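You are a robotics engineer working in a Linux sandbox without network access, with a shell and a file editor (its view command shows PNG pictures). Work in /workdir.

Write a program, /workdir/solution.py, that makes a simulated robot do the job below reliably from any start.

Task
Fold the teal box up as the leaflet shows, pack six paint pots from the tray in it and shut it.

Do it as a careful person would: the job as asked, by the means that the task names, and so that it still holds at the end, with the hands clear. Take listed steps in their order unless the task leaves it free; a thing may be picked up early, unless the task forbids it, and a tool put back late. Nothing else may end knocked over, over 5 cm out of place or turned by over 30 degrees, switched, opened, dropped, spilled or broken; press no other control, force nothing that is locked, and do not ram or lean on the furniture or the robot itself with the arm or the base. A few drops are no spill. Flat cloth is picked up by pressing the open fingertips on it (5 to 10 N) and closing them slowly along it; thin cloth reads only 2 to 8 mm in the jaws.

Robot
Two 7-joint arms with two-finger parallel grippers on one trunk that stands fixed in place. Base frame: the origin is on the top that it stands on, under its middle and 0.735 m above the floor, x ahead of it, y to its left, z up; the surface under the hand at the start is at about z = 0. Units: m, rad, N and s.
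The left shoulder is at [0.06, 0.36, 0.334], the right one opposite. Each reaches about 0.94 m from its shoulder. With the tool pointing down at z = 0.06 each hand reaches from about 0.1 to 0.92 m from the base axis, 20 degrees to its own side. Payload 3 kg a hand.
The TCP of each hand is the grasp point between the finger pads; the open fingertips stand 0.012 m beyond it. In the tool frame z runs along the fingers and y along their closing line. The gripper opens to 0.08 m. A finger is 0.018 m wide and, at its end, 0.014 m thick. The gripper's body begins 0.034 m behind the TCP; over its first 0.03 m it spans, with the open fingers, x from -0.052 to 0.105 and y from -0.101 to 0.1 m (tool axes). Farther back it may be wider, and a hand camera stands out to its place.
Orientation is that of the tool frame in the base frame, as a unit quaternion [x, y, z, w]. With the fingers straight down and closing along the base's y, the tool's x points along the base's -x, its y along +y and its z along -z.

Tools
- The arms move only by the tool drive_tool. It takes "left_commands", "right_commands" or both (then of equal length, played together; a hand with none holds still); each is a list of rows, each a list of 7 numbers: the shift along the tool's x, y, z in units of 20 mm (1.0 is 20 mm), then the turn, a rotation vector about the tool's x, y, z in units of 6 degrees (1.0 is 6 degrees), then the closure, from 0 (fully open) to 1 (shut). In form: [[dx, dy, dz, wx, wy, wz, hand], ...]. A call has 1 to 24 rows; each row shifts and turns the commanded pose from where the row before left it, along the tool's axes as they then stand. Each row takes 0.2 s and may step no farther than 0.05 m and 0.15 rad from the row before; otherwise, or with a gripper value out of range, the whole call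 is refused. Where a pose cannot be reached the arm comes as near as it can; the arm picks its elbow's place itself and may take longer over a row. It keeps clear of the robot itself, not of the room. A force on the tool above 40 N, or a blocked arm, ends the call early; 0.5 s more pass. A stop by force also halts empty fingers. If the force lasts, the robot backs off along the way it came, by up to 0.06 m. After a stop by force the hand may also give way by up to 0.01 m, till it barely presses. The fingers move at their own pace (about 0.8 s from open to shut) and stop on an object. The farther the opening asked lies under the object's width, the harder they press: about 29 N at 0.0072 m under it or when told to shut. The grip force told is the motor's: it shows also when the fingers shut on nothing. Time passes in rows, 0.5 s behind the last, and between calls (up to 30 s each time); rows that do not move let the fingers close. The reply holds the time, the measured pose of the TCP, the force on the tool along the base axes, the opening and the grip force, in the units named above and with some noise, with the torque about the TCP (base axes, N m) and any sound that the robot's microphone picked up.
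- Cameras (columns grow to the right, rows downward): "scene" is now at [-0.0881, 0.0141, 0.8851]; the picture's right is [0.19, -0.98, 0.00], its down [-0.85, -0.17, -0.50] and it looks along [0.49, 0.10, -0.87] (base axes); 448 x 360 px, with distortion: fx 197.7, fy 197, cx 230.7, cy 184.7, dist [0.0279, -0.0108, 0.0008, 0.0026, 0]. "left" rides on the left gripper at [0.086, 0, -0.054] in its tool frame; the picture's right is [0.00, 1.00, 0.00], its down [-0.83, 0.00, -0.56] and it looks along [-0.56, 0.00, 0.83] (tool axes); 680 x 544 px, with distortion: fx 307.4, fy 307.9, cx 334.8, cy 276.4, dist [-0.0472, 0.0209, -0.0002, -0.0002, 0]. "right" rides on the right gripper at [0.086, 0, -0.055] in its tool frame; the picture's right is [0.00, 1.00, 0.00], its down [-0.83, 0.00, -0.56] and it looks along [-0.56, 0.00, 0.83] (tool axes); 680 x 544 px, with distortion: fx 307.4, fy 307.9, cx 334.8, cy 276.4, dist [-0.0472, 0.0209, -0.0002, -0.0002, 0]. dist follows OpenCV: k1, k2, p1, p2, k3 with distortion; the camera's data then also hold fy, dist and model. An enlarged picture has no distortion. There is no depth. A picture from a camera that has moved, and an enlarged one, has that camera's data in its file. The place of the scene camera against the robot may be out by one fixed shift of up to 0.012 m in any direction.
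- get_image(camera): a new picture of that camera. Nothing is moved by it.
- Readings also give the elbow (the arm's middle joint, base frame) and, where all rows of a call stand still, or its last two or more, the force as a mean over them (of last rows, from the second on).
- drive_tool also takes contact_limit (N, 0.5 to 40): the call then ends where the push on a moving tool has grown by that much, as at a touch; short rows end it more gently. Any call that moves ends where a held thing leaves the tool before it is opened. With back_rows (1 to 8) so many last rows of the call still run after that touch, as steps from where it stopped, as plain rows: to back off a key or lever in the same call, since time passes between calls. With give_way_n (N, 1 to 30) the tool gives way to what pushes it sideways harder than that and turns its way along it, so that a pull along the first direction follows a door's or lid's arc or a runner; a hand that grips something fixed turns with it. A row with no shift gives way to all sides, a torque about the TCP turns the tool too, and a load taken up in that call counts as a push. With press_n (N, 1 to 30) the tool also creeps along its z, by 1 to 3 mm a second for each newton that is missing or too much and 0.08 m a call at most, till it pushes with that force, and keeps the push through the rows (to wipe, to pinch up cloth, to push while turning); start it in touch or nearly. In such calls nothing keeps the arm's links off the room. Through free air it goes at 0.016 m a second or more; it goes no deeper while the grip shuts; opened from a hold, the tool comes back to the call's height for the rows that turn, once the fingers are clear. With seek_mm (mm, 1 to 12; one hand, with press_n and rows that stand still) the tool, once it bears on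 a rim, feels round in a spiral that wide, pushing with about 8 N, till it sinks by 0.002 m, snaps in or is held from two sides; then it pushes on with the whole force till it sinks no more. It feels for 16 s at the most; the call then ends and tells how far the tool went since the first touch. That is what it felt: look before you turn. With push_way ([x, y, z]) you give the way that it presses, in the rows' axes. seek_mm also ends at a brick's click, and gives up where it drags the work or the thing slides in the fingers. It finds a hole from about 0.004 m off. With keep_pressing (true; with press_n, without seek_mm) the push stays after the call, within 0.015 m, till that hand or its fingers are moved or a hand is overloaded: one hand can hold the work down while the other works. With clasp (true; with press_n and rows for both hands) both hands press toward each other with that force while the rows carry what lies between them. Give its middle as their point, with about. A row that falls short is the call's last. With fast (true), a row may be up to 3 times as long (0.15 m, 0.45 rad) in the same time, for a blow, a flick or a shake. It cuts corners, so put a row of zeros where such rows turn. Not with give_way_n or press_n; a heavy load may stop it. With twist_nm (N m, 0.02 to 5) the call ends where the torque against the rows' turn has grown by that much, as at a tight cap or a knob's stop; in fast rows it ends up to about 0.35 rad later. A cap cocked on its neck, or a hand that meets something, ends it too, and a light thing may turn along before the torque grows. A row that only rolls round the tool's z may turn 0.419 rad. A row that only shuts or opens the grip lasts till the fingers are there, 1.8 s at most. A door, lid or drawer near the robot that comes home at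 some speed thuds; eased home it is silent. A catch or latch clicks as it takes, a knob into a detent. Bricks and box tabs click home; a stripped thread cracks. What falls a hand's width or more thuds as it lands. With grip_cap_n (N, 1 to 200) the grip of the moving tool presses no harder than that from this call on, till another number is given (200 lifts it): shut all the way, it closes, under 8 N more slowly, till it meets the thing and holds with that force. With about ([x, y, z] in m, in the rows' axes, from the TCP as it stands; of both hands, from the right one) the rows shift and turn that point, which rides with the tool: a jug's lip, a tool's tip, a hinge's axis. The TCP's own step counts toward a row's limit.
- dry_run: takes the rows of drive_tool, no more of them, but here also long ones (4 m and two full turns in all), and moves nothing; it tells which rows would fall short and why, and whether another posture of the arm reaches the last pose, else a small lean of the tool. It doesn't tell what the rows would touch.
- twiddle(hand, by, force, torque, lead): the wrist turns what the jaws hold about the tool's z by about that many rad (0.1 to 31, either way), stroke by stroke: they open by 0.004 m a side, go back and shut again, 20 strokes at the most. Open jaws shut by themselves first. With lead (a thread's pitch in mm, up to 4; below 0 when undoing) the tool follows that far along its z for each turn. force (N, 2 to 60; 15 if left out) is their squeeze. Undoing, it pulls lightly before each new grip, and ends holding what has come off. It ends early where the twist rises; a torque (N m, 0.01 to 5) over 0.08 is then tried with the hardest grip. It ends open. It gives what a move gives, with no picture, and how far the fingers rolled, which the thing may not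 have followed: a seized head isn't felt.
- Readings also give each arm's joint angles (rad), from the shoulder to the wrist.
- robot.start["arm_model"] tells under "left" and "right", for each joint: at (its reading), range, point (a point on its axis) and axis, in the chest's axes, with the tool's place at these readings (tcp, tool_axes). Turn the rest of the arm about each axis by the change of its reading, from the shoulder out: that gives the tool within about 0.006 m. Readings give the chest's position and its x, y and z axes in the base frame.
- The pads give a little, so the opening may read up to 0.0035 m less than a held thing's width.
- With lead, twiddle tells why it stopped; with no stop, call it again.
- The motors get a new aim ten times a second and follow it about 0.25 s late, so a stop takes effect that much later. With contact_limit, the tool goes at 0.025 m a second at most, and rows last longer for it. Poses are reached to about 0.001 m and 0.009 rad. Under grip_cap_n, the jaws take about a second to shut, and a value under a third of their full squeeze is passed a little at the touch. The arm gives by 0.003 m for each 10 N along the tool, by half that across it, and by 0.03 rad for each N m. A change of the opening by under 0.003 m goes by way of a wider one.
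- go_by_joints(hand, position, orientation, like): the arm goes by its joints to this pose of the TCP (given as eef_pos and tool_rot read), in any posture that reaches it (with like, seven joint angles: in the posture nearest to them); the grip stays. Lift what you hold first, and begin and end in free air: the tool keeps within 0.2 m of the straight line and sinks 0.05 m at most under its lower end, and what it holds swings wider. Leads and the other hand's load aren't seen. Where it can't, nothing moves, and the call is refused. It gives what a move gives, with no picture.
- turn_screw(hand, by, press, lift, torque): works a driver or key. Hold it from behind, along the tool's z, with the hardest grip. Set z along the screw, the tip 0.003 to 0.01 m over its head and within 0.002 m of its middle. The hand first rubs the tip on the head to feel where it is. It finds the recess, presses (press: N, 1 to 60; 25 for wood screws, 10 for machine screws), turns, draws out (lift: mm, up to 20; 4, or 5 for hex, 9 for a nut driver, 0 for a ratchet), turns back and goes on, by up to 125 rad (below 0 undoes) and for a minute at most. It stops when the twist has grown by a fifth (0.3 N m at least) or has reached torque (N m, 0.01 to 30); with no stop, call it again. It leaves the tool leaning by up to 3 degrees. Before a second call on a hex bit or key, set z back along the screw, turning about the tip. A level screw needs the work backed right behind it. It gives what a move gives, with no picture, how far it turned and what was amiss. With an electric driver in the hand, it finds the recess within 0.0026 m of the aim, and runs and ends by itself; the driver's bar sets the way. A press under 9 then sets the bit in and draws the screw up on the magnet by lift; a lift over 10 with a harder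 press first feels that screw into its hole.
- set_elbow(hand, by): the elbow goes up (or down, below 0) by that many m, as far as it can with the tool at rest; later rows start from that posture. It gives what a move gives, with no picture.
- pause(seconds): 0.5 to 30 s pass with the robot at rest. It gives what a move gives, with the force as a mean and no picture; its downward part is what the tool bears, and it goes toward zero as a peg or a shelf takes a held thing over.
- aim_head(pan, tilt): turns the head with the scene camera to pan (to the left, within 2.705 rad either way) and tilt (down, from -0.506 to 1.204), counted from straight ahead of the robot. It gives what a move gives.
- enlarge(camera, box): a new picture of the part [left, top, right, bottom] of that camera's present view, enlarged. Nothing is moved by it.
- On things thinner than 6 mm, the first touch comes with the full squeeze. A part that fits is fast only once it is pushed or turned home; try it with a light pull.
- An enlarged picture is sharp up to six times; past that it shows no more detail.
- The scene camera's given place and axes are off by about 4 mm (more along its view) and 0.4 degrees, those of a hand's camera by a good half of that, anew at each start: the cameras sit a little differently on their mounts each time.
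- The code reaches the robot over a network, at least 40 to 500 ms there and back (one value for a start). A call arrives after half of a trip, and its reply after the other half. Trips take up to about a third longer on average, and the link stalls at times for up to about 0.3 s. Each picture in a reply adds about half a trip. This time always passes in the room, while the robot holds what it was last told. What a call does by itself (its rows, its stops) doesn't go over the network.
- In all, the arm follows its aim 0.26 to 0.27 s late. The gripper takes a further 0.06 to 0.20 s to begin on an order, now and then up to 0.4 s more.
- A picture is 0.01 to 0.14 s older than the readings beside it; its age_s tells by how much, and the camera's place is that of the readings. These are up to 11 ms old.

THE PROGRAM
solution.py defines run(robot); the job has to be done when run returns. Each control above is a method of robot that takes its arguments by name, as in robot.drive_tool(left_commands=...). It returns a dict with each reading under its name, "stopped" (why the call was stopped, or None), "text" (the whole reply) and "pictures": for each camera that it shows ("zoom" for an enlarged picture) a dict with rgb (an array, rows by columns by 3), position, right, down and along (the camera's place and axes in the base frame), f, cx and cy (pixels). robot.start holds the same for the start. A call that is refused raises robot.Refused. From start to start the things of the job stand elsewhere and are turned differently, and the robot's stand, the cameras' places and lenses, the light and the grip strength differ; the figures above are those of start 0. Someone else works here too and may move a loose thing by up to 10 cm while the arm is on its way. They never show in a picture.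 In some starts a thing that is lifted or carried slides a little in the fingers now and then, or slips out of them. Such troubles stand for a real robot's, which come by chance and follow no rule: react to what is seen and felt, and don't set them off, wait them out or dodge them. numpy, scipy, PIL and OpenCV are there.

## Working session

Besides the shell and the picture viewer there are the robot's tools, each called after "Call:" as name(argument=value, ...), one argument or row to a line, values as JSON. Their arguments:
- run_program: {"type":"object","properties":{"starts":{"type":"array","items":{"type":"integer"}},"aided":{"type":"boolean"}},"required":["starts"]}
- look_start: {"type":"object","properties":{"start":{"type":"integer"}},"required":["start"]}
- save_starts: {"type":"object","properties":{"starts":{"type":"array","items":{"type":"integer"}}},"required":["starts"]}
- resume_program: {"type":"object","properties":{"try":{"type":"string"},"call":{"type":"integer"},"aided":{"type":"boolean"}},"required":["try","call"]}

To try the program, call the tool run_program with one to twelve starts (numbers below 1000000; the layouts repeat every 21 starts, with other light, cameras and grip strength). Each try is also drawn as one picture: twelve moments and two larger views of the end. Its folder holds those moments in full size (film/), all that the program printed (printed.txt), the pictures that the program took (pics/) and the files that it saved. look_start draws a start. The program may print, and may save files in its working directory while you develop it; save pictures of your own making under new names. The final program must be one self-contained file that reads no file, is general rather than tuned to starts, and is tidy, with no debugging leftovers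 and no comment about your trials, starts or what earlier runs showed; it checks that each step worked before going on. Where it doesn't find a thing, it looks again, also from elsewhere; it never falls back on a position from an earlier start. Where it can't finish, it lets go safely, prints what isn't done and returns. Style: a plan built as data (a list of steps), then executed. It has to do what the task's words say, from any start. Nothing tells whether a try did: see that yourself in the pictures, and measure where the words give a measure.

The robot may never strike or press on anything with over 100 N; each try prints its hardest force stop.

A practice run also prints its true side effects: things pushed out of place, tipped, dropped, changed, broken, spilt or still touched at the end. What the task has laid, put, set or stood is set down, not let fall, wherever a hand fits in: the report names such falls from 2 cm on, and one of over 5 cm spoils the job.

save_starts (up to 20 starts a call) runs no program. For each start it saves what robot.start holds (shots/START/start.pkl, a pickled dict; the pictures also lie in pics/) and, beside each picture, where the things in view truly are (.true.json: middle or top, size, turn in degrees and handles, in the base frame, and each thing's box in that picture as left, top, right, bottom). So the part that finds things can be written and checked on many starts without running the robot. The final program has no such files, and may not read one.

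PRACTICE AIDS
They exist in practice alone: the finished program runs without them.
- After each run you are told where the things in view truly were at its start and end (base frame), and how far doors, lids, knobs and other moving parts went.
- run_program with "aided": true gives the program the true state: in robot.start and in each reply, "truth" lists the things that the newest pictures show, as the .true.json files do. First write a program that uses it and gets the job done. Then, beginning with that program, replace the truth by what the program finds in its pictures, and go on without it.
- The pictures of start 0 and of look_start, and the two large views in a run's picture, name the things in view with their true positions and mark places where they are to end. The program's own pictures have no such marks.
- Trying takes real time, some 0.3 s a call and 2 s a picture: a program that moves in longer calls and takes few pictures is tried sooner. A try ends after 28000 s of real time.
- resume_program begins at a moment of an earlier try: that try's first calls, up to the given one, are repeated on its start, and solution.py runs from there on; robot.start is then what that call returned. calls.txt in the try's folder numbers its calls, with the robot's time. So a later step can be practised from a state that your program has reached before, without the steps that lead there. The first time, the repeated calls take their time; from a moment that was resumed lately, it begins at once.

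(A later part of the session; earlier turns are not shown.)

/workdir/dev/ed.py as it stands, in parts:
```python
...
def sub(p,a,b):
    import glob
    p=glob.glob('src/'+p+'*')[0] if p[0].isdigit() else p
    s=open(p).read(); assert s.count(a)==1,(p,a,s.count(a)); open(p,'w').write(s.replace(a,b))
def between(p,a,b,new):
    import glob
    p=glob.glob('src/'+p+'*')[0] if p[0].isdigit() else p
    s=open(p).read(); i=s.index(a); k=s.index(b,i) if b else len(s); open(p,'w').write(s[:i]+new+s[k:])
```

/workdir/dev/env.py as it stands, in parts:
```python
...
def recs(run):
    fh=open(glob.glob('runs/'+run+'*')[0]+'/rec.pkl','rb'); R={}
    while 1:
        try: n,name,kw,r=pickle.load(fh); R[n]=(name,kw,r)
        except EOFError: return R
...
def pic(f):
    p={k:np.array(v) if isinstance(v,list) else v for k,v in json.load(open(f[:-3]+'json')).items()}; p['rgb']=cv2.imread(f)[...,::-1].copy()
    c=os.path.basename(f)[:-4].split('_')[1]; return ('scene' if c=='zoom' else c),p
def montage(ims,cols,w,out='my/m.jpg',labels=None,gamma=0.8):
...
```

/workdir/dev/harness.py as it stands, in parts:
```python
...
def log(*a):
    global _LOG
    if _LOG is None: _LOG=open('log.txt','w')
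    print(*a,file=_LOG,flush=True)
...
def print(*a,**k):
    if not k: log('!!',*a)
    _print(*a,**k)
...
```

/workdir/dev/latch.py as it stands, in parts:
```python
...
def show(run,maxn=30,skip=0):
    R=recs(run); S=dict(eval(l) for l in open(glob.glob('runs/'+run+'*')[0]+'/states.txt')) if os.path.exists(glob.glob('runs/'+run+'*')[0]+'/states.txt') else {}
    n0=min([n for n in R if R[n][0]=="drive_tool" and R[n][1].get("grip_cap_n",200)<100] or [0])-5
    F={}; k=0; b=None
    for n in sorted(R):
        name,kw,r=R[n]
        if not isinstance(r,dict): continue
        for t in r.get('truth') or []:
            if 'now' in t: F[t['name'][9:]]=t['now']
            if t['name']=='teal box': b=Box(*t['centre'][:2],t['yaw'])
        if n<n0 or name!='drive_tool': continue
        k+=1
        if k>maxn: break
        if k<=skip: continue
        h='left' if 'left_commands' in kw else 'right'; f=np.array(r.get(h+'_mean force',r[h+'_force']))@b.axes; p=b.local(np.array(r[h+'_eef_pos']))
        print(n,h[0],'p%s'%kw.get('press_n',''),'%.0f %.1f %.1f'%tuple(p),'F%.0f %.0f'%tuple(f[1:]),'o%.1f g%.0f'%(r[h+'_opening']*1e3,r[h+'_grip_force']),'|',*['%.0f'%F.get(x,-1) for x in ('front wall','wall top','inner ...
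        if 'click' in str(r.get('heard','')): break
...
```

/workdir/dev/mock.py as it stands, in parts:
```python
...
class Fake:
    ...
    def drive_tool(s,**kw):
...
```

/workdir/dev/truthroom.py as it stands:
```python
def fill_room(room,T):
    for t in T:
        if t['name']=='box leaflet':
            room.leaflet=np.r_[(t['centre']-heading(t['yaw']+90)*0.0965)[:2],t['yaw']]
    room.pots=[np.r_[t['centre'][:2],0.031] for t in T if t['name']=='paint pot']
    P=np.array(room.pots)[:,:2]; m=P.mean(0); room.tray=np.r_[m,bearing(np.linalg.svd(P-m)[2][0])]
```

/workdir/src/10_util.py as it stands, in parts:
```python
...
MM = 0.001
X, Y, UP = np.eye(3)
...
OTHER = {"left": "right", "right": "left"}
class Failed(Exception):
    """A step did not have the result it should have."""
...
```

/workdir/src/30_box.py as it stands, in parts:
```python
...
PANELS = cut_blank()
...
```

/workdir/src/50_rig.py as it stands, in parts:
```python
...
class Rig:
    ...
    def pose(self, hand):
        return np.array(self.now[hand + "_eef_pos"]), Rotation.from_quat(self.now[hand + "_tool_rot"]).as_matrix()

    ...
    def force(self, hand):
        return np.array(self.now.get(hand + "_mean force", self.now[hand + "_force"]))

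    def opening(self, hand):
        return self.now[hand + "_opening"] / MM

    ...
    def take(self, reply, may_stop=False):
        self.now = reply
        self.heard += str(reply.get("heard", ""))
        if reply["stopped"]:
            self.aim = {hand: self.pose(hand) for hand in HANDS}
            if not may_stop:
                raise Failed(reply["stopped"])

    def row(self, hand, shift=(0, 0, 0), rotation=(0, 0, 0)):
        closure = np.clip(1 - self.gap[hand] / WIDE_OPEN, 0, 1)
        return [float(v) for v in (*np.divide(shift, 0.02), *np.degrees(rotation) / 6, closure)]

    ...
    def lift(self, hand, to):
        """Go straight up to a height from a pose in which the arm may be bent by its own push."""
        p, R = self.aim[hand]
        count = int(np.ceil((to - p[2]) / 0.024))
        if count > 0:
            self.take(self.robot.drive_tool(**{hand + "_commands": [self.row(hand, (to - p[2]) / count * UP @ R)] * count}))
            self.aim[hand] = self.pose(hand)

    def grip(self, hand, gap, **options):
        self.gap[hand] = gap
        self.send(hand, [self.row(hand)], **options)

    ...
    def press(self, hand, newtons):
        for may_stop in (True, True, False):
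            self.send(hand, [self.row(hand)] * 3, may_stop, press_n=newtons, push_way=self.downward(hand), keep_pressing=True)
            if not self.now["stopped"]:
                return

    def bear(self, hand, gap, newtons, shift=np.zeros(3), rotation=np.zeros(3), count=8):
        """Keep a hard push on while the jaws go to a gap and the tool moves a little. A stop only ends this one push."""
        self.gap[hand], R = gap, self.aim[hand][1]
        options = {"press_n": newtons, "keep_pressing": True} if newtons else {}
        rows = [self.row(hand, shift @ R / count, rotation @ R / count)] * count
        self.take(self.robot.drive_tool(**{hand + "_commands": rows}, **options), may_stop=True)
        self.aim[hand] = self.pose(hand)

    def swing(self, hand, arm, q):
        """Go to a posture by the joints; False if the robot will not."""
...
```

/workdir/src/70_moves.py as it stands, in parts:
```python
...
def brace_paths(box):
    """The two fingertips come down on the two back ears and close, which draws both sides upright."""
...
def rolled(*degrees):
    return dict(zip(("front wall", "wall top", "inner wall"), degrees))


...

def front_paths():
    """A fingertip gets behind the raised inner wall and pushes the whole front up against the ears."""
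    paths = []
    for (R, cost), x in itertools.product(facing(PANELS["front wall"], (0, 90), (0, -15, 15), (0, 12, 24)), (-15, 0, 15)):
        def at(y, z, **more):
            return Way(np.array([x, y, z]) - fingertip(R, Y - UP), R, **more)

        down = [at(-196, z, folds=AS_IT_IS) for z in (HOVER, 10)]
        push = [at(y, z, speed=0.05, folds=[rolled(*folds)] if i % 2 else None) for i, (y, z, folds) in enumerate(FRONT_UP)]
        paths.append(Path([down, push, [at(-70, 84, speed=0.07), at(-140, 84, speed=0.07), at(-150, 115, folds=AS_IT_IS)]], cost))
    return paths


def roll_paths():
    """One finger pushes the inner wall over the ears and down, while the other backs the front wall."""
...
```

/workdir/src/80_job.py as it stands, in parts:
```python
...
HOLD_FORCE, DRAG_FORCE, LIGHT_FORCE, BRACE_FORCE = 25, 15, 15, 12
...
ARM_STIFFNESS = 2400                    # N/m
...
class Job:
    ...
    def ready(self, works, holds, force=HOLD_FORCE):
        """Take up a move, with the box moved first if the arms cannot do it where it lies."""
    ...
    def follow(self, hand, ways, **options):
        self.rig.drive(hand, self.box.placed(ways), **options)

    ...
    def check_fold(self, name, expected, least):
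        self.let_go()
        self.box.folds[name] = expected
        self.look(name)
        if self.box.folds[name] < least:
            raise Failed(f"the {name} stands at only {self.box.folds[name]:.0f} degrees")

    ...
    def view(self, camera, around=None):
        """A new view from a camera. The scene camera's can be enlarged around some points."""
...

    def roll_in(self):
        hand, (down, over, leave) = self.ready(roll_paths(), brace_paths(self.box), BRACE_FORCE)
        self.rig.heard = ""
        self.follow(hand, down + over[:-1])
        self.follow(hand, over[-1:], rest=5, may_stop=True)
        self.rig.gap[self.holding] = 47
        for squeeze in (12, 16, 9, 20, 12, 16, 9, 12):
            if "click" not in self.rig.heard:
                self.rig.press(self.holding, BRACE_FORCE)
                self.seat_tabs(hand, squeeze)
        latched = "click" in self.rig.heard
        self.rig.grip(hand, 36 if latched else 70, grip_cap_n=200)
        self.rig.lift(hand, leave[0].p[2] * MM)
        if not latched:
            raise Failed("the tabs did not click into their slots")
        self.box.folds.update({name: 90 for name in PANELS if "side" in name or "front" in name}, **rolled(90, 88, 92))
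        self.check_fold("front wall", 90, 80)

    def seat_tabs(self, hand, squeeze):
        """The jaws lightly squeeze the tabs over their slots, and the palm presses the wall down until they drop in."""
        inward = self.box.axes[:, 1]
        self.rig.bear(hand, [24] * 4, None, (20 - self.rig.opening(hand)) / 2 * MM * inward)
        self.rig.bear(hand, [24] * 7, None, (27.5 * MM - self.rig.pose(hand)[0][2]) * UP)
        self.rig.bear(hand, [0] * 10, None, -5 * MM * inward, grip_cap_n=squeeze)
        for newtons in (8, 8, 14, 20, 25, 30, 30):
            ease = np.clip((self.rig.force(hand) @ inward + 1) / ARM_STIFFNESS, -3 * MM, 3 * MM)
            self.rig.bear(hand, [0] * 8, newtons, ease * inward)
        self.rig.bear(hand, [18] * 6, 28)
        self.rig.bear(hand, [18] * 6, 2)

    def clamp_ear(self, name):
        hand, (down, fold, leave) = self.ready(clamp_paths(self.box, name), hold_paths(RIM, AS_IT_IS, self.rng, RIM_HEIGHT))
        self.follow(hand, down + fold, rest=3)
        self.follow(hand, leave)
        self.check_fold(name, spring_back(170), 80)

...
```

```bash
cd /workdir; ls runs | tail -25; python3 dev/latch.py 085 40; cat dev/env.py; cat dev/mk.py; ls start0/pics; cat shots/0/*.true.json 2>/dev/null | head -5; ls shots/0 shots/0/pics
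```

```text
072_start34
073_start34
074_start3
075_start21
075_start24
075_start25
075_start28
075_start30
075_start31
075_start32
075_start34
075_start36
075_start38
075_start39
075_start40
076_start32
077_start32
078_start32
079_start32
080_start32
081_start32
082_start32
083_start32
084_start32
085_start32
350 l p12 1 91.8 53.3 F9 12 o43.7 g0 | 91 25 135 -1 -1 90 90  
351 r p -1 -65.4 54.7 F-1 3 o24.1 g1 | 90 16 115 -1 -1 90 90  
352 r p -1 -65.2 28.1 F0 4 o24.2 g2 | 90 21 135 -1 -1 90 90  
353 r p -1 -73.3 27.4 F-7 4 o8.8 g35 | 91 56 123 -1 -1 90 90  
354 r p -1 -70.8 27.0 F1 0 o17.0 g1 | 90 46 124 -1 -1 90 90  
355 r p12 -1 -70.8 23.7 F-1 10 o16.9 g0 | 90 50 120 -1 -1 90 90  
356 r p30 -1 -69.6 22.1 F-2 29 o17.4 g2 | 90 67 103 -1 -1 90 90  
357 r p30 -1 -69.9 21.8 F3 27 o16.7 g1 | 90 69 101 -1 -1 90 90  
358 r p16 -0 -73.7 21.8 F-4 19 o9.0 g16 | 90 69 111 -1 -1 90 90  
359 r p16 -0 -73.8 21.9 F3 14 o9.0 g15 | 90 69 111 -1 -1 90 90  
360 r p30 -0 -73.7 21.8 F-6 29 o9.0 g15 | 90 69 111 -1 -1 90 90  
361 r p30 0 -73.7 21.7 F4 28 o9.0 g16 | 90 70 110 -1 -1 90 90  
362 r p30 0 -73.8 21.6 F2 30 o9.4 g11 | 90 70 110 -1 -1 90 90  
363 r p30 0 -73.9 21.6 F2 30 o9.5 g7 | 90 70 110 -1 -1 90 90  
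364 r p30 -0 -74.0 21.5 F2 30 o9.8 g4 | 90 70 109 -1 -1 90 90  
365 r p30 -0 -73.0 21.5 F2 30 o10.2 g1 | 90 71 108 -1 -1 90 90  
366 r p30 -0 -73.1 21.5 F2 30 o10.2 g1 | 90 71 108 -1 -1 90 90  
import sys,glob,pickle,time,json,os
os.chdir('/workdir')
for f in sorted(glob.glob('/workdir/src/*.py')): exec(compile(open(f).read(),f,'exec'))
np.set_printoptions(suppress=True,precision=3,linewidth=200)
def start(i): return pickle.load(open(f'shots/{i}/start.pkl','rb'))
def things(i):
    T=[]
    for c in ('scene','left','right'):
        for t in json.load(open(f'shots/{i}/pics/000_{c}.true.json'))['things']:
            if 'centre' in t and not any(u['name']==t['name'] and u['centre']==t['centre'] for u in T): T.append(t)
    return T
exec(open('dev/truthroom.py').read())
def world(i):
    s=start(i); arms={h:Arm(s['arm_model'][h],np.array([0,0,0.334])) for h in HANDS}
    room=Room([a.points[0] for a in arms.values()]); T=things(i); fill_room(room,T)
    t=[t for t in T if t['name']=='teal box'][0]
    return Planner(arms,room,np.random.default_rng(0)),Box(*t['centre'][:2],t['yaw'])
def recs(run):
    fh=open(glob.glob('runs/'+run+'*')[0]+'/rec.pkl','rb'); R={}
    while 1:
        try: n,name,kw,r=pickle.load(fh); R[n]=(name,kw,r)
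        except EOFError: return R
def looks(run):
    fh=open(glob.glob('runs/'+run)[0]+'/looks.pkl','rb'); L=[]
    while 1:
        try: L.append(pickle.load(fh))
        except EOFError: return L
def picfiles(run): return sorted(glob.glob('runs/'+run+'/pics/*.png'),key=lambda f:int(os.path.basename(f).split('_')[0]))[3:]
def pic(f):
    p={k:np.array(v) if isinstance(v,list) else v for k,v in json.load(open(f[:-3]+'json')).items()}; p['rgb']=cv2.imread(f)[...,::-1].copy()
    c=os.path.basename(f)[:-4].split('_')[1]; return ('scene' if c=='zoom' else c),p
def montage(ims,cols,w,out='my/m.jpg',labels=None,gamma=0.8):
    o=[]
    for i,im in enumerate(ims):
        im=cv2.resize(im,(w,int(w*0.8)),interpolation=cv2.INTER_AREA if im.shape[1]>w else cv2.INTER_CUBIC)
        if im.ndim==2: im=np.dstack([im]*3)
        im=(255*(im[...,::-1]/255.)**gamma).astype(np.uint8).copy()
        if labels: cv2.putText(im,str(labels[i]),(3,14),0,0.45,(0,255,255),1)
        o.append(im)
    while len(o)%cols: o.append(o[0]*0)
    cv2.imwrite(out,np.vstack([np.hstack(o[i:i+cols]) for i in range(0,len(o),cols)]),[1,88])
# usage: mk.py exp.py [run call]...
import sys,glob,pickle,os
os.chdir('/workdir')
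s=''.join(open(f).read() for f in sorted(glob.glob('src/*.py')))
states=[]
for run,n0 in zip(sys.argv[2::2],sys.argv[3::2]):
    d=glob.glob('runs/'+run)[0]; n0=int(n0); S=dict(eval(l) for l in open(d+'/states.txt')); fh=open(d+'/rec.pkl','rb')
    while 1:
        try: n,name,kw,r=pickle.load(fh)
        except EOFError: break
        if n>n0: break
        if isinstance(r,dict) and 'left_eef_pos' in r: t=r['time']
    states.append((t+3,n0,S[min(S,key=lambda k:abs(k-n0))])); print(run,n0,t)
s+='\nMODEL=%r\nSTATES=%r\nSTATE=None\nN0=0\n'%(pickle.load(open('shots/0/start.pkl','rb'))['arm_model'],states)
s+=open('dev/truthroom.py').read()+open('dev/harness.py').read()+open(sys.argv[1]).read()
compile(s,'solution','exec'); open('solution.py','w').write(s)
000_left.json
000_left.png
000_right.json
000_right.png
000_scene.json
000_scene.png
shots/0:
pics
start.pkl

shots/0/pics:
000_left.json
000_left.png
000_left.true.json
000_right.json
000_right.png
000_right.true.json
000_scene.json
000_scene.png
000_scene.true.json
```

```bash
cd /workdir; cat > dev/x.py <<'EOF'
def main(j):
    rig=j.rig; hand='right'; j.holding='left'; rig.gap['right']=0; rig.gap['left']=47
    inward=j.box.axes[:,1]; j.view('scene')
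    def ease(to): return np.clip((rig.force(hand)@inward-to)/ARM_STIFFNESS,-3*MM,3*MM)*inward
    rig.press('left',12)
    rig.bear(hand,24,None,(20-rig.opening(hand))/2*MM*inward,count=4)
    rig.bear(hand,24,None,(27.5*MM-rig.pose(hand)[0][2])*UP)
    rig.bear(hand,0,None,-5*MM*inward,count=10)
    rig.bear(hand,17,None,ease(2),count=4)
    for g,n,dy in ((17,12,0),(17,30,-1),(17,30,0),(6,16,0),(6,30,0),(6,30,0)):
        if 'click' not in rig.heard: rig.bear(hand,g,n,ease(1)+dy*MM*inward)
    rows=[]
    for rig.gap[hand] in np.linspace(6,8.5,12): rows.append(rig.row(hand))
    rig.take(rig.robot.drive_tool(right_commands=rows,press_n=30,keep_pressing=True),may_stop=True)
    for g,n in ((47,6),(51,6),(55,6),(59,6),(59,2)):
        rig.gap['left']=g; rig.press('left',n); rig.press('left',n)
    rig.lift('left',0.09)
    rig.bear(hand,8.5,30)
    rig.bear(hand,8.5,None,-2*MM*UP)
    j.view('left'); j.view('right')
EOF
python3 - <<'EOF'
s=open('/workdir/dev/latch.py').read()
s=s.replace("*['%.0f'%F.get(x,-1) for x in ('front wall','wall top','inner wall','left side','right side','left front ear','right front ear')]","*['%.1f'%F.get(x,-1) for x in ('front wall','wall top')],'S%.1f'%(F.get('wall top',0)+F.get('inner wall',0)),*['%.1f'%F.get(x,-1) for x in ('left side','right side')],*['%.0f'%F.get(x,-1) for x in ('left front ear','right front ear')]")
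open('/workdir/dev/latch.py','w').write(s)
EOF
python3 dev/mk.py dev/x.py 075_start32 347 075_start31 394
```

```text
075_start32 347 631.0
075_start31 394 573.2
```

Call:
resume_program(
  try="075_start32",
  call=347,
  aided=true,
)

```text
start 32: the program ran to its end; ended at 687 s after 29 calls; force stops 0; side effects: paint box front is still touched; paint box inner is still touched; paint box roll is still touched; picture: runs/086_start32/film.png
truly, at the start (base frame, m): teal box middle [0.196, 0.149, 0.002], turned -61.0 degrees; paint pot middle [0.165, -0.119, 0.018], turned -57.0 degrees; teal box inside top [0.197, 0.15, 0.003], turned -61.0 degrees; paint pot middle [0.257, -0.151, 0.018], turned -55.0 degrees; paint pot middle [0.101, -0.149, 0.018], turned -85.0 degrees; paint pot middle [0.13, -0.21, 0.018], turned -71.0 degrees; paint pot middle [0.193, -0.181, 0.018], turned -83.0 degrees; paint pot middle [0.228, -0.09, 0.018], turned -69.0 degrees; box leaflet middle [0.641, 0.166, 0.133], turned -101.0 degrees; folded blue t-shirt middle [0.326, -0.467, 0.031], turned -89.0 degrees; folded green t-shirt middle [0.328, -0.463, 0.01], turned -91.0 degrees; teal box right lid wing middle [0.421, 0.161, 0.002], turned to 0.0 degrees (shut 90.0, open 0.0); teal box right back ear middle [0.338, 0.103, 0.002], turned to 0.0 degrees (shut 90.0, open 0.0); teal box lid flap middle [0.451, 0.291, 0.002], turned to 0.0 degrees (shut 90.0, open 0.0); teal box lid middle [0.37, 0.246, 0.002], turned to 0.0 degrees (shut 90.0, open 0.0); teal box right side middle [0.249, 0.054, 0.002], turned to -0.0 degrees (shut 90.0, open 0.0)
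truly, at the end (base frame, m): teal box middle [0.355, 0.196, 0.002], turned -2.0 degrees; paint pot middle [0.165, -0.119, 0.018], turned -57.0 degrees; teal box inside top [0.355, 0.198, 0.004], turned -2.0 degrees; paint pot middle [0.257, -0.151, 0.018], turned -55.0 degrees; paint pot middle [0.101, -0.149, 0.018], turned -85.0 degrees; paint pot middle [0.13, -0.21, 0.018], turned -71.0 degrees; paint pot middle [0.193, -0.181, 0.018], turned -83.0 degrees; paint pot middle [0.228, -0.09, 0.018], turned -69.0 degrees; teal box front wall middle [0.352, 0.119, 0.027], turned to 90.0 degrees (shut 90.0, open 0.0); teal box inner wall middle [0.352, 0.125, 0.03], turned to 110.4 degrees (shut 90.0, open 0.0); teal box wall top middle [0.352, 0.122, 0.054], turned to 69.6 degrees (shut 90.0, open 0.0); teal box right front ear middle [0.408, 0.12, 0.028], turned to 89.6 degrees (shut 90.0, open 0.0); teal box left front ear middle [0.297, 0.124, 0.028], turned to 89.6 degrees (shut 90.0, open 0.0); teal box left back ear middle [0.3, 0.282, 0.029], turned to 67.8 degrees (shut 90.0, open 0.0); teal box right back ear middle [0.416, 0.277, 0.029], turned to 68.6 degrees (shut 90.0, open 0.0); teal box back wall middle [0.358, 0.298, 0.003], turned to -0.9 degrees (shut 90.0, open 0.0)
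truly, parts that move: teal box right lid wing turns from 90 (shut) to 0 (open) degrees: 0 at the start, 0 to 0 on the way, 0 at the end; teal box right back ear turns from 90 (shut) to 0 (open) degrees: 0 at the start, 0 to 72.3 on the way, 68.6 at the end; teal box lid flap turns from 90 (shut) to 0 (open) degrees: 0 at the start, 0 to 0 on the way, 0 at the end; teal box lid turns from 90 (shut) to 0 (open) degrees: 0 at the start, 0 to 0 on the way, 0 at the end; teal box right side turns from 90 (shut) to 0 (open) degrees: -0 at the start, -0 to -0 on the way, -0 at the end; teal box wall top turns from 90 (shut) to 0 (open) degrees: 22.8 at the start, 16.9 to 69.6 on the way, 69.6 at the end; teal box inner wall turns from 90 (shut) to 0 (open) degrees: 136.1 at the start, 106.9 to 136.1 on the way, 110.4 at the end; teal box front wall turns from 90 (shut) to 0 (open) degrees: 90.6 at the start, 89.2 to 90.6 on the way, 90 at the end
```

```bash
cd /workdir; python3 dev/latch.py 086 40
```

```text
350 l p12 1 92.0 53.6 F9 12 o43.6 g0 | 90.6 24.6 S160.0 -1.0 -1.0 90 90  
351 r p -0 -66.7 54.8 F-1 3 o24.5 g2 | 89.5 16.9 S131.4 -1.0 -1.0 90 90  
352 r p -2 -65.2 27.9 F-1 5 o24.5 g2 | 90.5 20.7 S156.1 -1.0 -1.0 90 90  
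353 r p -1 -73.0 27.2 F-7 4 o8.8 g35 | 90.6 54.9 S178.7 -1.0 -1.0 90 90  
354 r p -1 -70.7 27.3 F1 1 o17.0 g0 | 90.3 45.3 S169.1 -1.0 -1.0 90 90  
355 r p12 -0 -69.9 24.1 F-0 10 o17.0 g1 | 90.5 45.9 S168.7 -1.0 -1.0 90 90  
356 r p30 0 -69.4 23.0 F-3 29 o17.8 g4 | 90.0 58.0 S168.5 -1.0 -1.0 90 90  
357 r p30 0 -69.8 22.7 F1 31 o17.8 g4 | 89.2 62.2 S169.1 -1.0 -1.0 90 90  
358 r p16 0 -73.6 22.4 F-4 16 o8.9 g20 | 90.3 64.4 S179.8 -1.0 -1.0 90 90  
359 r p30 0 -73.6 22.4 F-4 28 o8.9 g20 | 90.3 64.4 S179.8 -1.0 -1.0 90 90  
360 r p30 0 -73.6 22.3 F1 31 o8.9 g20 | 90.3 64.5 S179.8 -1.0 -1.0 90 90  
361 r p30 -1 -72.8 22.3 F1 30 o8.9 g19 | 90.2 64.7 S179.8 -1.0 -1.0 90 90  
362 l p6 -1 95.3 55.0 F3 8 o45.8 g0 | 90.2 64.9 S179.8 -1.0 -1.0 90 90  
363 l p6 -1 95.2 55.1 F3 7 o45.8 g0 | 90.2 65.2 S179.9 -1.0 -1.0 90 90  
364 l p6 -1 95.4 56.2 F6 8 o49.1 g0 | 90.2 65.6 S179.9 -1.0 -1.0 90 90  
365 l p6 -1 95.4 56.6 F4 7 o49.4 g0 | 90.2 65.8 S179.8 -1.0 -1.0 90 90  
366 l p6 -0 95.8 57.8 F7 7 o53.6 g0 | 90.2 66.0 S179.8 -1.0 -1.0 90 90  
367 l p6 -0 95.7 57.9 F7 7 o53.5 g0 | 90.2 66.1 S179.8 -1.0 -1.0 90 90  
368 l p6 -1 95.8 58.5 F6 6 o56.7 g0 | 90.1 66.3 S179.9 -1.0 -1.0 90 90  
369 l p6 -1 95.7 58.5 F6 7 o56.8 g0 | 90.1 66.3 S179.8 -1.0 -1.0 90 90  
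370 l p2 -1 95.2 59.4 F4 4 o57.8 g0 | 90.1 66.5 S179.9 -1.0 -1.0 90 90  
371 l p2 -1 93.6 60.2 F1 2 o58.3 g0 | 90.1 66.6 S179.9 -1.0 -1.0 90 90  
372 l p -2 93.9 88.0 F0 0 o58.5 g0 | 90.1 66.9 S179.9 -1.0 -1.0 90 90  
373 r p30 -0 -73.5 21.9 F-0 30 o9.0 g19 | 90.1 67.7 S179.9 -1.0 -1.0 90 90  
374 r p 0 -73.5 21.8 F0 32 o9.0 g20 | 90.0 69.0 S180.1 -1.0 -1.0 90 90  
```

```bash
cd /workdir; ls runs/086_start32/pics | tail; python3 - <<'EOF'
exec(open('/workdir/dev/env.py').read())
fs=sorted(glob.glob('runs/086_start32/pics/*.png'),key=lambda f:int(os.path.basename(f).split('_')[0]))
montage([pic(f)[1]['rgb'] for f in fs[-2:]],2,680)
R=recs('086')
for n in sorted(R):
    name,kw,r=R[n]
    if n in (358,359,360,361,373): print(n,[round(80*(1-x[-1]),1) for x in kw['right_commands']],r['right_grip_force'],r['right_opening'])
print([ (t['name'],t.get('now')) for t in r['truth']])
EOF
```

```text
397_scene.json
397_scene.png
398_scene.json
398_scene.png
425_left.json
425_left.png
426_right.json
426_right.png
358 [6.0, 6.0, 6.0, 6.0, 6.0, 6.0, 6.0, 6.0] 20.0 0.0089
359 [6.0, 6.0, 6.0, 6.0, 6.0, 6.0, 6.0, 6.0] 19.6 0.0089
360 [6.0, 6.0, 6.0, 6.0, 6.0, 6.0, 6.0, 6.0] 19.5 0.0089
361 [6.0, 6.2, 6.5, 6.7, 6.9, 7.1, 7.4, 7.6, 7.8, 8.0, 8.3, 8.5] 19.3 0.0089
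373 [8.5, 8.5, 8.5, 8.5, 8.5, 8.5, 8.5, 8.5] 19.1 0.009
[('teal box', None), ('paint pot', None), ('teal box inside', None), ('paint pot', None), ('paint pot', None), ('paint pot', None), ('paint pot', None), ('paint pot', None), ('teal box front wall', 90.0), ('teal box inner wall', 110.6), ('teal box wall top', 69.4), ('teal box right front ear', 89.6), ('teal box left front ear', 89.6), ('teal box left back ear', 67.8), ('teal box right back ear', 68.6), ('teal box back wall', -0.9)]
```

View /workdir/my/m.jpg

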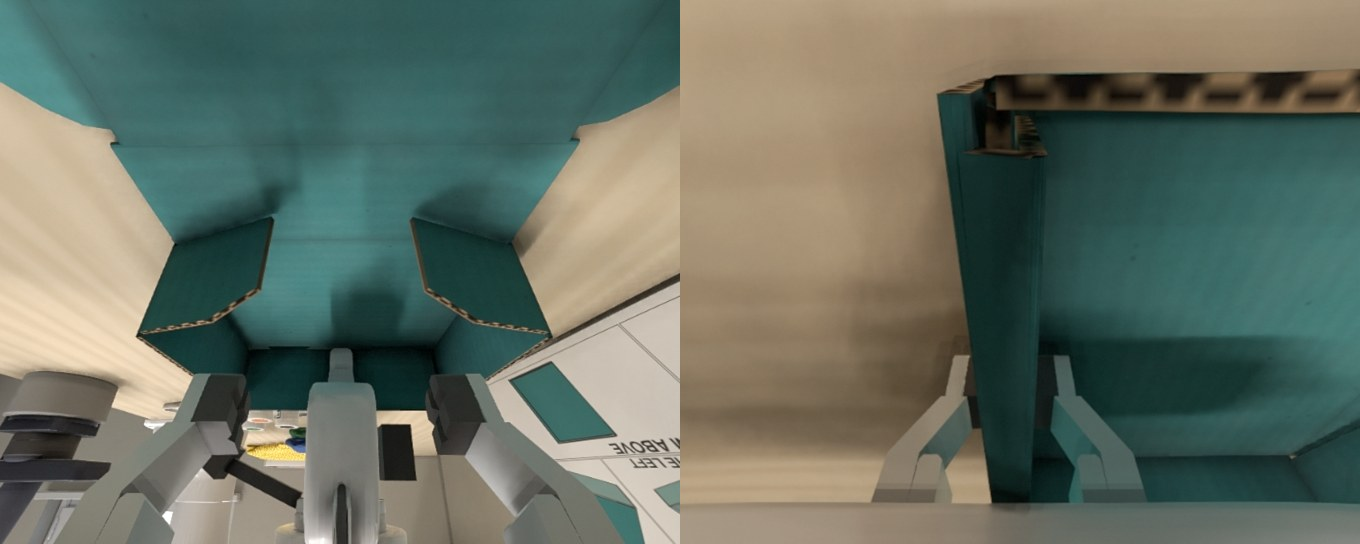

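```bash
cd /workdir; cat > dev/x.py <<'EOF'
def main(j):
    rig=j.rig; hand='right'; j.holding='left'; rig.gap['right']=0; rig.gap['left']=47
    inward=j.box.axes[:,1]; j.view('right')
    def ease(to): return np.clip((rig.force(hand)@inward-to)/ARM_STIFFNESS,-3*MM,3*MM)*inward
    def ramp(b,n=30):
        rows=[]
        for rig.gap[hand] in np.linspace(rig.gap[hand],b,8): rows.append(rig.row(hand))
        rig.take(rig.robot.drive_tool(right_commands=rows,press_n=n,keep_pressing=True),may_stop=True)
    rig.press('left',12)
    rig.bear(hand,24,None,(20-rig.opening(hand))/2*MM*inward,count=4)
    rig.bear(hand,24,None,(27.5*MM-rig.pose(hand)[0][2])*UP)
    rig.bear(hand,0,None,-5*MM*inward,count=10)
    rig.bear(hand,17,None,ease(2),count=4)
    for g,n,dy in ((17,12,0),(17,30,-1),(17,30,0),(6,16,0),(6,30,0),(6,30,0)):
        if 'click' not in rig.heard: rig.bear(hand,g,n,ease(1)+dy*MM*inward)
    rig.lift('left',0.09); j.view('left')
    for b in (7.3,8.0,8.6,8.6,8.6): ramp(b)
    j.rig.robot.enlarge(camera='left',box=[230,310,390,400])
    rig.bear(hand,8.6,None,-2*MM*UP)
    rig.bear(hand,8.6,None,count=20)
    j.rig.robot.enlarge(camera='left',box=[230,310,390,400])
    for b in (9.2,9.8,11): ramp(b)
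    j.rig.robot.enlarge(camera='left',box=[230,310,390,400])
EOF
python3 dev/mk.py dev/x.py 075_start32 347 075_start31 394
```

```text
075_start32 347 631.0
075_start31 394 573.2
```

Call:
resume_program(
  try="075_start32",
  call=347,
  aided=true,
)

```text
start 32: the program ran to its end; ended at 691 s after 28 calls; force stops 0; side effects: paint box front is still touched; paint box roll is still touched; picture: runs/087_start32/film.png
truly, at the start (base frame, m): teal box middle [0.196, 0.149, 0.002], turned -61.0 degrees; paint pot middle [0.165, -0.119, 0.018], turned -57.0 degrees; teal box inside top [0.197, 0.15, 0.003], turned -61.0 degrees; paint pot middle [0.257, -0.151, 0.018], turned -55.0 degrees; paint pot middle [0.101, -0.149, 0.018], turned -85.0 degrees; paint pot middle [0.13, -0.21, 0.018], turned -71.0 degrees; paint pot middle [0.193, -0.181, 0.018], turned -83.0 degrees; paint pot middle [0.228, -0.09, 0.018], turned -69.0 degrees; box leaflet middle [0.641, 0.166, 0.133], turned -101.0 degrees; folded blue t-shirt middle [0.326, -0.467, 0.031], turned -89.0 degrees; folded green t-shirt middle [0.328, -0.463, 0.01], turned -91.0 degrees; teal box right lid wing middle [0.421, 0.161, 0.002], turned to 0.0 degrees (shut 90.0, open 0.0); teal box right back ear middle [0.338, 0.103, 0.002], turned to 0.0 degrees (shut 90.0, open 0.0); teal box lid flap middle [0.451, 0.291, 0.002], turned to 0.0 degrees (shut 90.0, open 0.0); teal box lid middle [0.37, 0.246, 0.002], turned to 0.0 degrees (shut 90.0, open 0.0); teal box right side middle [0.249, 0.054, 0.002], turned to -0.0 degrees (shut 90.0, open 0.0)
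truly, at the end (base frame, m): teal box middle [0.356, 0.197, 0.002], turned -2.0 degrees; paint pot middle [0.165, -0.119, 0.018], turned -57.0 degrees; teal box inside top [0.356, 0.198, 0.003], turned -2.0 degrees; paint pot middle [0.257, -0.151, 0.018], turned -55.0 degrees; paint pot middle [0.101, -0.149, 0.018], turned -85.0 degrees; paint pot middle [0.13, -0.21, 0.018], turned -71.0 degrees; paint pot middle [0.193, -0.181, 0.018], turned -83.0 degrees; paint pot middle [0.228, -0.09, 0.018], turned -69.0 degrees; teal box inner wall middle [0.353, 0.126, 0.028], turned to 92.2 degrees (shut 90.0, open 0.0); teal box front wall middle [0.353, 0.12, 0.027], turned to 89.6 degrees (shut 90.0, open 0.0); teal box wall top middle [0.353, 0.123, 0.053], turned to 88.3 degrees (shut 90.0, open 0.0); teal box left front ear middle [0.298, 0.125, 0.027], turned to 89.6 degrees (shut 90.0, open 0.0); teal box right front ear middle [0.408, 0.121, 0.027], turned to 89.6 degrees (shut 90.0, open 0.0); teal box left back ear middle [0.301, 0.283, 0.028], turned to 67.6 degrees (shut 90.0, open 0.0); teal box right back ear middle [0.416, 0.278, 0.028], turned to 68.0 degrees (shut 90.0, open 0.0); teal box back wall middle [0.359, 0.299, 0.002], turned to -0.4 degrees (shut 90.0, open 0.0)
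truly, parts that move: teal box right lid wing turns from 90 (shut) to 0 (open) degrees: 0 at the start, 0 to 0 on the way, 0 at the end; teal box right back ear turns from 90 (shut) to 0 (open) degrees: 0 at the start, 0 to 72.3 on the way, 68 at the end; teal box lid flap turns from 90 (shut) to 0 (open) degrees: 0 at the start, 0 to 0 on the way, 0 at the end; teal box lid turns from 90 (shut) to 0 (open) degrees: 0 at the start, 0 to 0 on the way, 0 at the end; teal box right side turns from 90 (shut) to 0 (open) degrees: -0 at the start, -0 to -0 on the way, -0 at the end; teal box wall top turns from 90 (shut) to 0 (open) degrees: 22.8 at the start, 16.5 to 88.3 on the way, 88.3 at the end; teal box inner wall turns from 90 (shut) to 0 (open) degrees: 136.1 at the start, 92.2 to 136.1 on the way, 92.2 at the end; teal box front wall turns from 90 (shut) to 0 (open) degrees: 90.6 at the start, 89 to 90.6 on the way, 89.6 at the end
```

```bash
cd /workdir; python3 dev/latch.py 087 40 5; cat > dev/last.py <<'EOF'
exec(open('/workdir/dev/env.py').read())
fs=sorted(glob.glob('runs/%s*/pics/*.png'%sys.argv[1]),key=lambda f:int(os.path.basename(f).split('_')[0]))
n=int(sys.argv[2]); montage([pic(f)[1]['rgb'] for f in fs[-n:]],n,int(sys.argv[3]) if len(sys.argv)>3 else 500)
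EOF
python3 dev/last.py 087 3
```

```text
355 r p12 -0 -70.1 23.9 F-3 12 o16.8 g1 | 90.5 48.9 S168.9 -1.0 -1.0 90 90  
356 r p30 -1 -69.9 22.4 F-1 29 o17.5 g4 | 89.3 64.9 S169.4 -1.0 -1.0 90 90  
357 r p30 -1 -69.9 22.0 F-1 31 o18.1 g4 | 89.0 69.9 S169.4 -1.0 -1.0 90 90  
358 r p16 -1 -73.9 21.7 F-3 16 o9.0 g22 | 90.0 69.1 S180.0 -1.0 -1.0 90 90  
359 r p30 -1 -73.9 21.7 F-1 28 o9.0 g22 | 90.0 68.9 S180.0 -1.0 -1.0 90 90  
360 r p30 -1 -73.9 21.7 F-3 31 o9.0 g22 | 90.0 68.9 S180.0 -1.0 -1.0 90 90  
361 l p -2 93.0 86.7 F0 -0 o46.7 g0 | 90.0 69.0 S180.1 -1.0 -1.0 90 90  
363 r p30 -1 -73.9 21.7 F-3 30 o9.0 g22 | 90.0 69.0 S180.0 -1.0 -1.0 90 90  
364 r p30 -1 -73.8 21.6 F-3 30 o9.0 g22 | 90.0 69.0 S180.0 -1.0 -1.0 90 90  
365 r p30 -1 -73.8 21.6 F-3 30 o9.0 g22 | 90.0 69.1 S180.1 -1.0 -1.0 90 90  
366 r p30 -1 -73.7 21.8 F-2 30 o9.0 g22 | 90.0 69.1 S180.0 -1.0 -1.0 90 90  
367 r p30 -1 -73.8 21.8 F-1 30 o9.0 g22 | 90.0 69.2 S180.0 -1.0 -1.0 90 90  
369 r p -1 -73.8 21.8 F0 32 o9.0 g22 | 90.0 69.3 S180.1 -1.0 -1.0 90 90  
370 r p -1 -73.8 21.8 F-0 33 o9.0 g22 | 90.0 69.4 S180.0 -1.0 -1.0 90 90  
372 r p30 -1 -74.0 20.2 F1 29 o9.3 g2 | 89.6 84.3 S180.5 -1.0 -1.0 90 90 click, click 
```

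View /workdir/my/m.jpg

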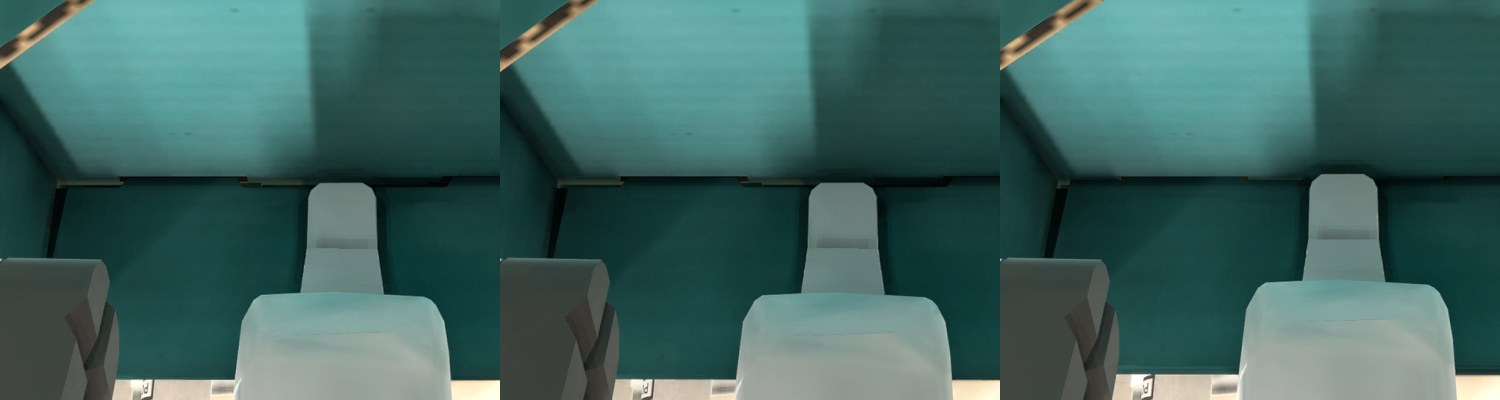

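```bash
cd /workdir
python3 - <<'EOF'
exec(open('/workdir/dev/ed.py').read())
between('80','    def roll_in(self):','    def clamp_ear(self, name):','''    def roll_in(self):
        hand, (down, over, leave) = self.ready(roll_paths(), brace_paths(self.box), BRACE_FORCE)
        self.rig.heard = ""
        self.follow(hand, down + over[:-1])
        self.follow(hand, over[-1:], rest=5, may_stop=True)
        latched = any(self.seat_tabs(hand, brace) for brace in (51, 55, 48, 51, 58, 54, 48, 51))
        self.rig.grip(hand, 36 if latched else 70)
        self.rig.lift(hand, leave[0].p[2] * MM)
        if not latched:
            raise Failed("the tabs did not click into their slots")
        self.box.folds.update({name: 90 for name in PANELS if "side" in name or "front" in name}, **rolled(90, 88, 92))
        self.check_fold("front wall", 90, 80)

    def seat_tabs(self, hand, brace_gap):
        """The jaws squeeze the tabs over their slots and go slack, while the palm presses the wall down. True at a click."""
        inward = self.box.axes[:, 1]
        self.rig.press(self.holding, BRACE_FORCE)
        self.rig.bear(hand, 24, None, (20 - self.rig.opening(hand)) / 2 * MM * inward)
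        self.rig.bear(hand, 24, None, (PALM_CLEAR * MM - self.rig.pose(hand)[0][2]) * UP)
        self.rig.bear(hand, 0, None, -5 * MM * inward)
        self.rig.gap[self.holding] = brace_gap
        self.rig.press(self.holding, BRACE_FORCE / 2)
        for gap, newtons in SEATING:
            if "click" in self.rig.heard:
                break
            ease = np.clip((self.rig.force(hand) @ inward - 1) / ARM_STIFFNESS, -3 * MM, 3 * MM)
            self.rig.bear(hand, gap or max(self.rig.gap[hand], min(self.rig.opening(hand) + 0.3, 9.6)), newtons, ease * inward)
        self.rig.bear(hand, 17, 2)
        return "click" in self.rig.heard

''')
sub('70','''

def front_paths():''','''
PALM_CLEAR = 27.5   # height of the grasp point at which the palm is still just over the rolled wall
SEATING = [         # gap between the pads, None for just slack, and the palm's push
    (None, 10), (None, 30), (17, 30), (17, 30), (6, 16), (6, 30), (None, 30), (None, 30)]


def front_paths():''')
EOF
cat dev/ed.py; grep -n "def seat_tabs" -B3 -A3 src/80_job.py; grep -n "def clamp_ear" -B3 -A1 src/80_job.py; grep -n PALM_CLEAR -B3 src/70_moves.py
```

```text
import os; os.chdir('/workdir')
def sub(p,a,b):
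    import glob
    p=glob.glob('src/'+p+'*')[0] if p[0].isdigit() else p
    s=open(p).read(); assert s.count(a)==1,(p,a,s.count(a)); open(p,'w').write(s.replace(a,b))
def between(p,a,b,new):
    import glob
    p=glob.glob('src/'+p+'*')[0] if p[0].isdigit() else p
    s=open(p).read(); i=s.index(a); k=s.index(b,i) if b else len(s); open(p,'w').write(s[:i]+new+s[k:])
341-        self.box.folds.update({name: 90 for name in PANELS if "side" in name or "front" in name}, **rolled(90, 88, 92))
342-        self.check_fold("front wall", 90, 80)
343-
344:    def seat_tabs(self, hand, brace_gap):
345-        """The jaws squeeze the tabs over their slots and go slack, while the palm presses the wall down. True at a click."""
346-        inward = self.box.axes[:, 1]
347-        self.rig.press(self.holding, BRACE_FORCE)
358-        self.rig.bear(hand, 17, 2)
359-        return "click" in self.rig.heard
360-
361:    def clamp_ear(self, name):
362-        hand, (down, fold, leave) = self.ready(clamp_paths(self.box, name), hold_paths(RIM, AS_IT_IS, self.rng, RIM_HEIGHT))
162-    (-46, 58, 40, (91, 11, 82)), (-46, 48, 40, (91, 13, 100)), (-50, 42, 34, (91, 16, 110)), (-60, 42, 21, (91, 22, 118)),
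163-    (-72, 42, 0, (91, 35, 124))]
164-
165:PALM_CLEAR = 27.5   # height of the grasp point at which the palm is still just over the rolled wall
```

```bash
cd /workdir; python3 - <<'EOF'
exec(open('/workdir/dev/ed.py').read())
between('80','    def seat_tabs(self','    def clamp_ear(self, name):','''    def seat_tabs(self, hand, brace_gap):
        """The jaws squeeze the tabs over their slots and go slack, while the palm presses the wall down. True at a click."""
        inward = self.box.axes[:, 1]
        self.rig.press(self.holding, BRACE_FORCE)
        self.rig.bear(hand, (24, 24), None, (20 - self.rig.opening(hand)) / 2 * MM * inward)
        self.rig.bear(hand, (24, 24), None, (PALM_CLEAR * MM - self.rig.pose(hand)[0][2]) * UP)
        self.rig.bear(hand, (0, 0), None, -5 * MM * inward)
        self.rig.gap[self.holding] = brace_gap
        self.rig.press(self.holding, BRACE_FORCE / 2)
        for *gaps, newtons in SEATING:
            if "click" not in self.rig.heard:
                ease = np.clip((self.rig.force(hand) @ inward - 1) / ARM_STIFFNESS, -3 * MM, 3 * MM)
                self.rig.bear(hand, gaps, newtons, ease * inward)
        self.rig.bear(hand, (17, 17), 2)
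        return "click" in self.rig.heard

''')
between('70','SEATING = [','\n\ndef front_paths','''SEATING = [         # the gap between the pads at first and at last, and the palm's push
    (17, 17, None), (17, 17, 5), (6, 6, 3), (6, 6, 30), (6, 10, 30), (17, 17, 30), (6, 6, 16), (6, 6, 30), (6, 10, 30)]
''')
between('50','    def bear(self','    def swing(','''    def bear(self, hand, gaps, newtons, shift=np.zeros(3), count=12):
        """Keep a hard push on while the jaws go from one gap to another and the tool shifts. A stop only ends this one push."""
        options = {"press_n": newtons, "keep_pressing": True} if newtons else {}
        rows = []
        for self.gap[hand] in np.linspace(*gaps, count):
            rows.append(self.row(hand, shift @ self.aim[hand][1] / count))
        self.take(self.robot.drive_tool(**{hand + "_commands": rows}, **options), may_stop=True)
        self.aim[hand] = self.pose(hand)

''')
EOF
cat > dev/x.py <<'EOF'
def main(j):
    rig=j.rig; hand='right' if rig.opening('right')<30 else 'left'; j.holding=OTHER[hand]; rig.gap[hand]=0; rig.gap[j.holding]=42
    j.view(hand)
    log('LATCHED',any(j.seat_tabs(hand,b) for b in (51,55)))
EOF
python3 dev/mk.py dev/x.py 075_start32 347 075_start31 394
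```

```text
075_start32 347 631.0
075_start31 394 573.2
```

Call:
resume_program(
  try="075_start32",
  call=347,
  aided=true,
)

```text
start 32: the program ran to its end; ended at 667 s after 13 calls; force stops 0; side effects: paint box right back ear is still touched; paint box left back ear is still touched; paint box roll is still touched; picture: runs/088_start32/film.png
truly, at the start (base frame, m): teal box middle [0.196, 0.149, 0.002], turned -61.0 degrees; paint pot middle [0.165, -0.119, 0.018], turned -57.0 degrees; teal box inside top [0.197, 0.15, 0.003], turned -61.0 degrees; paint pot middle [0.257, -0.151, 0.018], turned -55.0 degrees; paint pot middle [0.101, -0.149, 0.018], turned -85.0 degrees; paint pot middle [0.13, -0.21, 0.018], turned -71.0 degrees; paint pot middle [0.193, -0.181, 0.018], turned -83.0 degrees; paint pot middle [0.228, -0.09, 0.018], turned -69.0 degrees; box leaflet middle [0.641, 0.166, 0.133], turned -101.0 degrees; folded blue t-shirt middle [0.326, -0.467, 0.031], turned -89.0 degrees; folded green t-shirt middle [0.328, -0.463, 0.01], turned -91.0 degrees; teal box right lid wing middle [0.421, 0.161, 0.002], turned to 0.0 degrees (shut 90.0, open 0.0); teal box right back ear middle [0.338, 0.103, 0.002], turned to 0.0 degrees (shut 90.0, open 0.0); teal box lid flap middle [0.451, 0.291, 0.002], turned to 0.0 degrees (shut 90.0, open 0.0); teal box lid middle [0.37, 0.246, 0.002], turned to 0.0 degrees (shut 90.0, open 0.0); teal box right side middle [0.249, 0.054, 0.002], turned to -0.0 degrees (shut 90.0, open 0.0)
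truly, at the end (base frame, m): teal box middle [0.354, 0.198, 0.002], turned -2.0 degrees; paint pot middle [0.165, -0.119, 0.018], turned -57.0 degrees; teal box inside top [0.355, 0.199, 0.003], turned -2.0 degrees; paint pot middle [0.257, -0.151, 0.018], turned -55.0 degrees; paint pot middle [0.101, -0.149, 0.018], turned -85.0 degrees; paint pot middle [0.13, -0.21, 0.018], turned -71.0 degrees; paint pot middle [0.193, -0.181, 0.018], turned -83.0 degrees; paint pot middle [0.228, -0.09, 0.018], turned -69.0 degrees; teal box front wall middle [0.352, 0.121, 0.027], turned to 89.5 degrees (shut 90.0, open 0.0); teal box inner wall middle [0.352, 0.128, 0.028], turned to 92.2 degrees (shut 90.0, open 0.0); teal box wall top middle [0.352, 0.124, 0.053], turned to 87.0 degrees (shut 90.0, open 0.0); teal box left front ear middle [0.297, 0.126, 0.027], turned to 89.6 degrees (shut 90.0, open 0.0); teal box right front ear middle [0.406, 0.122, 0.027], turned to 89.6 degrees (shut 90.0, open 0.0); teal box back wall middle [0.358, 0.3, 0.002], turned to 0.1 degrees (shut 90.0, open 0.0); teal box left back ear middle [0.301, 0.283, 0.027], turned to 70.2 degrees (shut 90.0, open 0.0); teal box right back ear middle [0.414, 0.278, 0.027], turned to 70.1 degrees (shut 90.0, open 0.0)
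truly, parts that move: teal box right lid wing turns from 90 (shut) to 0 (open) degrees: 0 at the start, 0 to 0 on the way, 0 at the end; teal box right back ear turns from 90 (shut) to 0 (open) degrees: 0 at the start, 0 to 73 on the way, 70.1 at the end; teal box lid flap turns from 90 (shut) to 0 (open) degrees: 0 at the start, 0 to 0 on the way, 0 at the end; teal box lid turns from 90 (shut) to 0 (open) degrees: 0 at the start, 0 to 0 on the way, 0 at the end; teal box right side turns from 90 (shut) to 0 (open) degrees: -0 at the start, -0 to -0 on the way, -0 at the end; teal box wall top turns from 90 (shut) to 0 (open) degrees: 22.8 at the start, 17.5 to 88.3 on the way, 87 at the end; teal box inner wall turns from 90 (shut) to 0 (open) degrees: 136.1 at the start, 92.2 to 136.1 on the way, 92.2 at the end; teal box front wall turns from 90 (shut) to 0 (open) degrees: 90.6 at the start, 88.1 to 90.6 on the way, 89.5 at the end
```

```bash
cd /workdir; python3 dev/latch.py 088 40
```

```text
350 l p12 1 90.5 53.5 F4 12 o40.7 g0 | 90.6 24.5 S160.0 -1.0 -1.0 90 90  
351 r p -1 -67.2 54.6 F-1 2 o24.4 g2 | 88.1 17.5 S133.4 -1.0 -1.0 90 90  
352 r p -0 -65.9 27.4 F2 3 o24.0 g0 | 90.5 21.9 S157.2 -1.0 -1.0 90 90  
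353 r p -2 -73.2 26.8 F-2 2 o8.9 g35 | 90.6 55.6 S179.0 -1.0 -1.0 90 90  
354 l p6.0 1 93.6 54.7 F9 8 o48.2 g0 | 90.6 57.2 S179.3 -1.0 -1.0 90 90  
355 r p -1 -69.2 26.5 F2 -0 o16.9 g1 | 90.0 46.9 S168.2 -1.0 -1.0 90 90  
356 r p5 -1 -69.5 24.0 F-1 4 o16.8 g2 | 90.3 46.0 S168.5 -1.0 -1.0 90 90  
357 r p3 -1 -73.7 23.6 F-2 1 o8.9 g15 | 90.5 58.5 S179.4 -1.0 -1.0 90 90  
358 r p30 -1 -73.4 22.5 F-10 27 o9.0 g16 | 90.5 61.1 S179.5 -1.0 -1.0 90 90  
359 r p30 -0 -72.9 19.7 F-3 26 o11.2 g2 | 90.4 88.3 S180.5 -1.0 -1.0 90 90 click, click 
```

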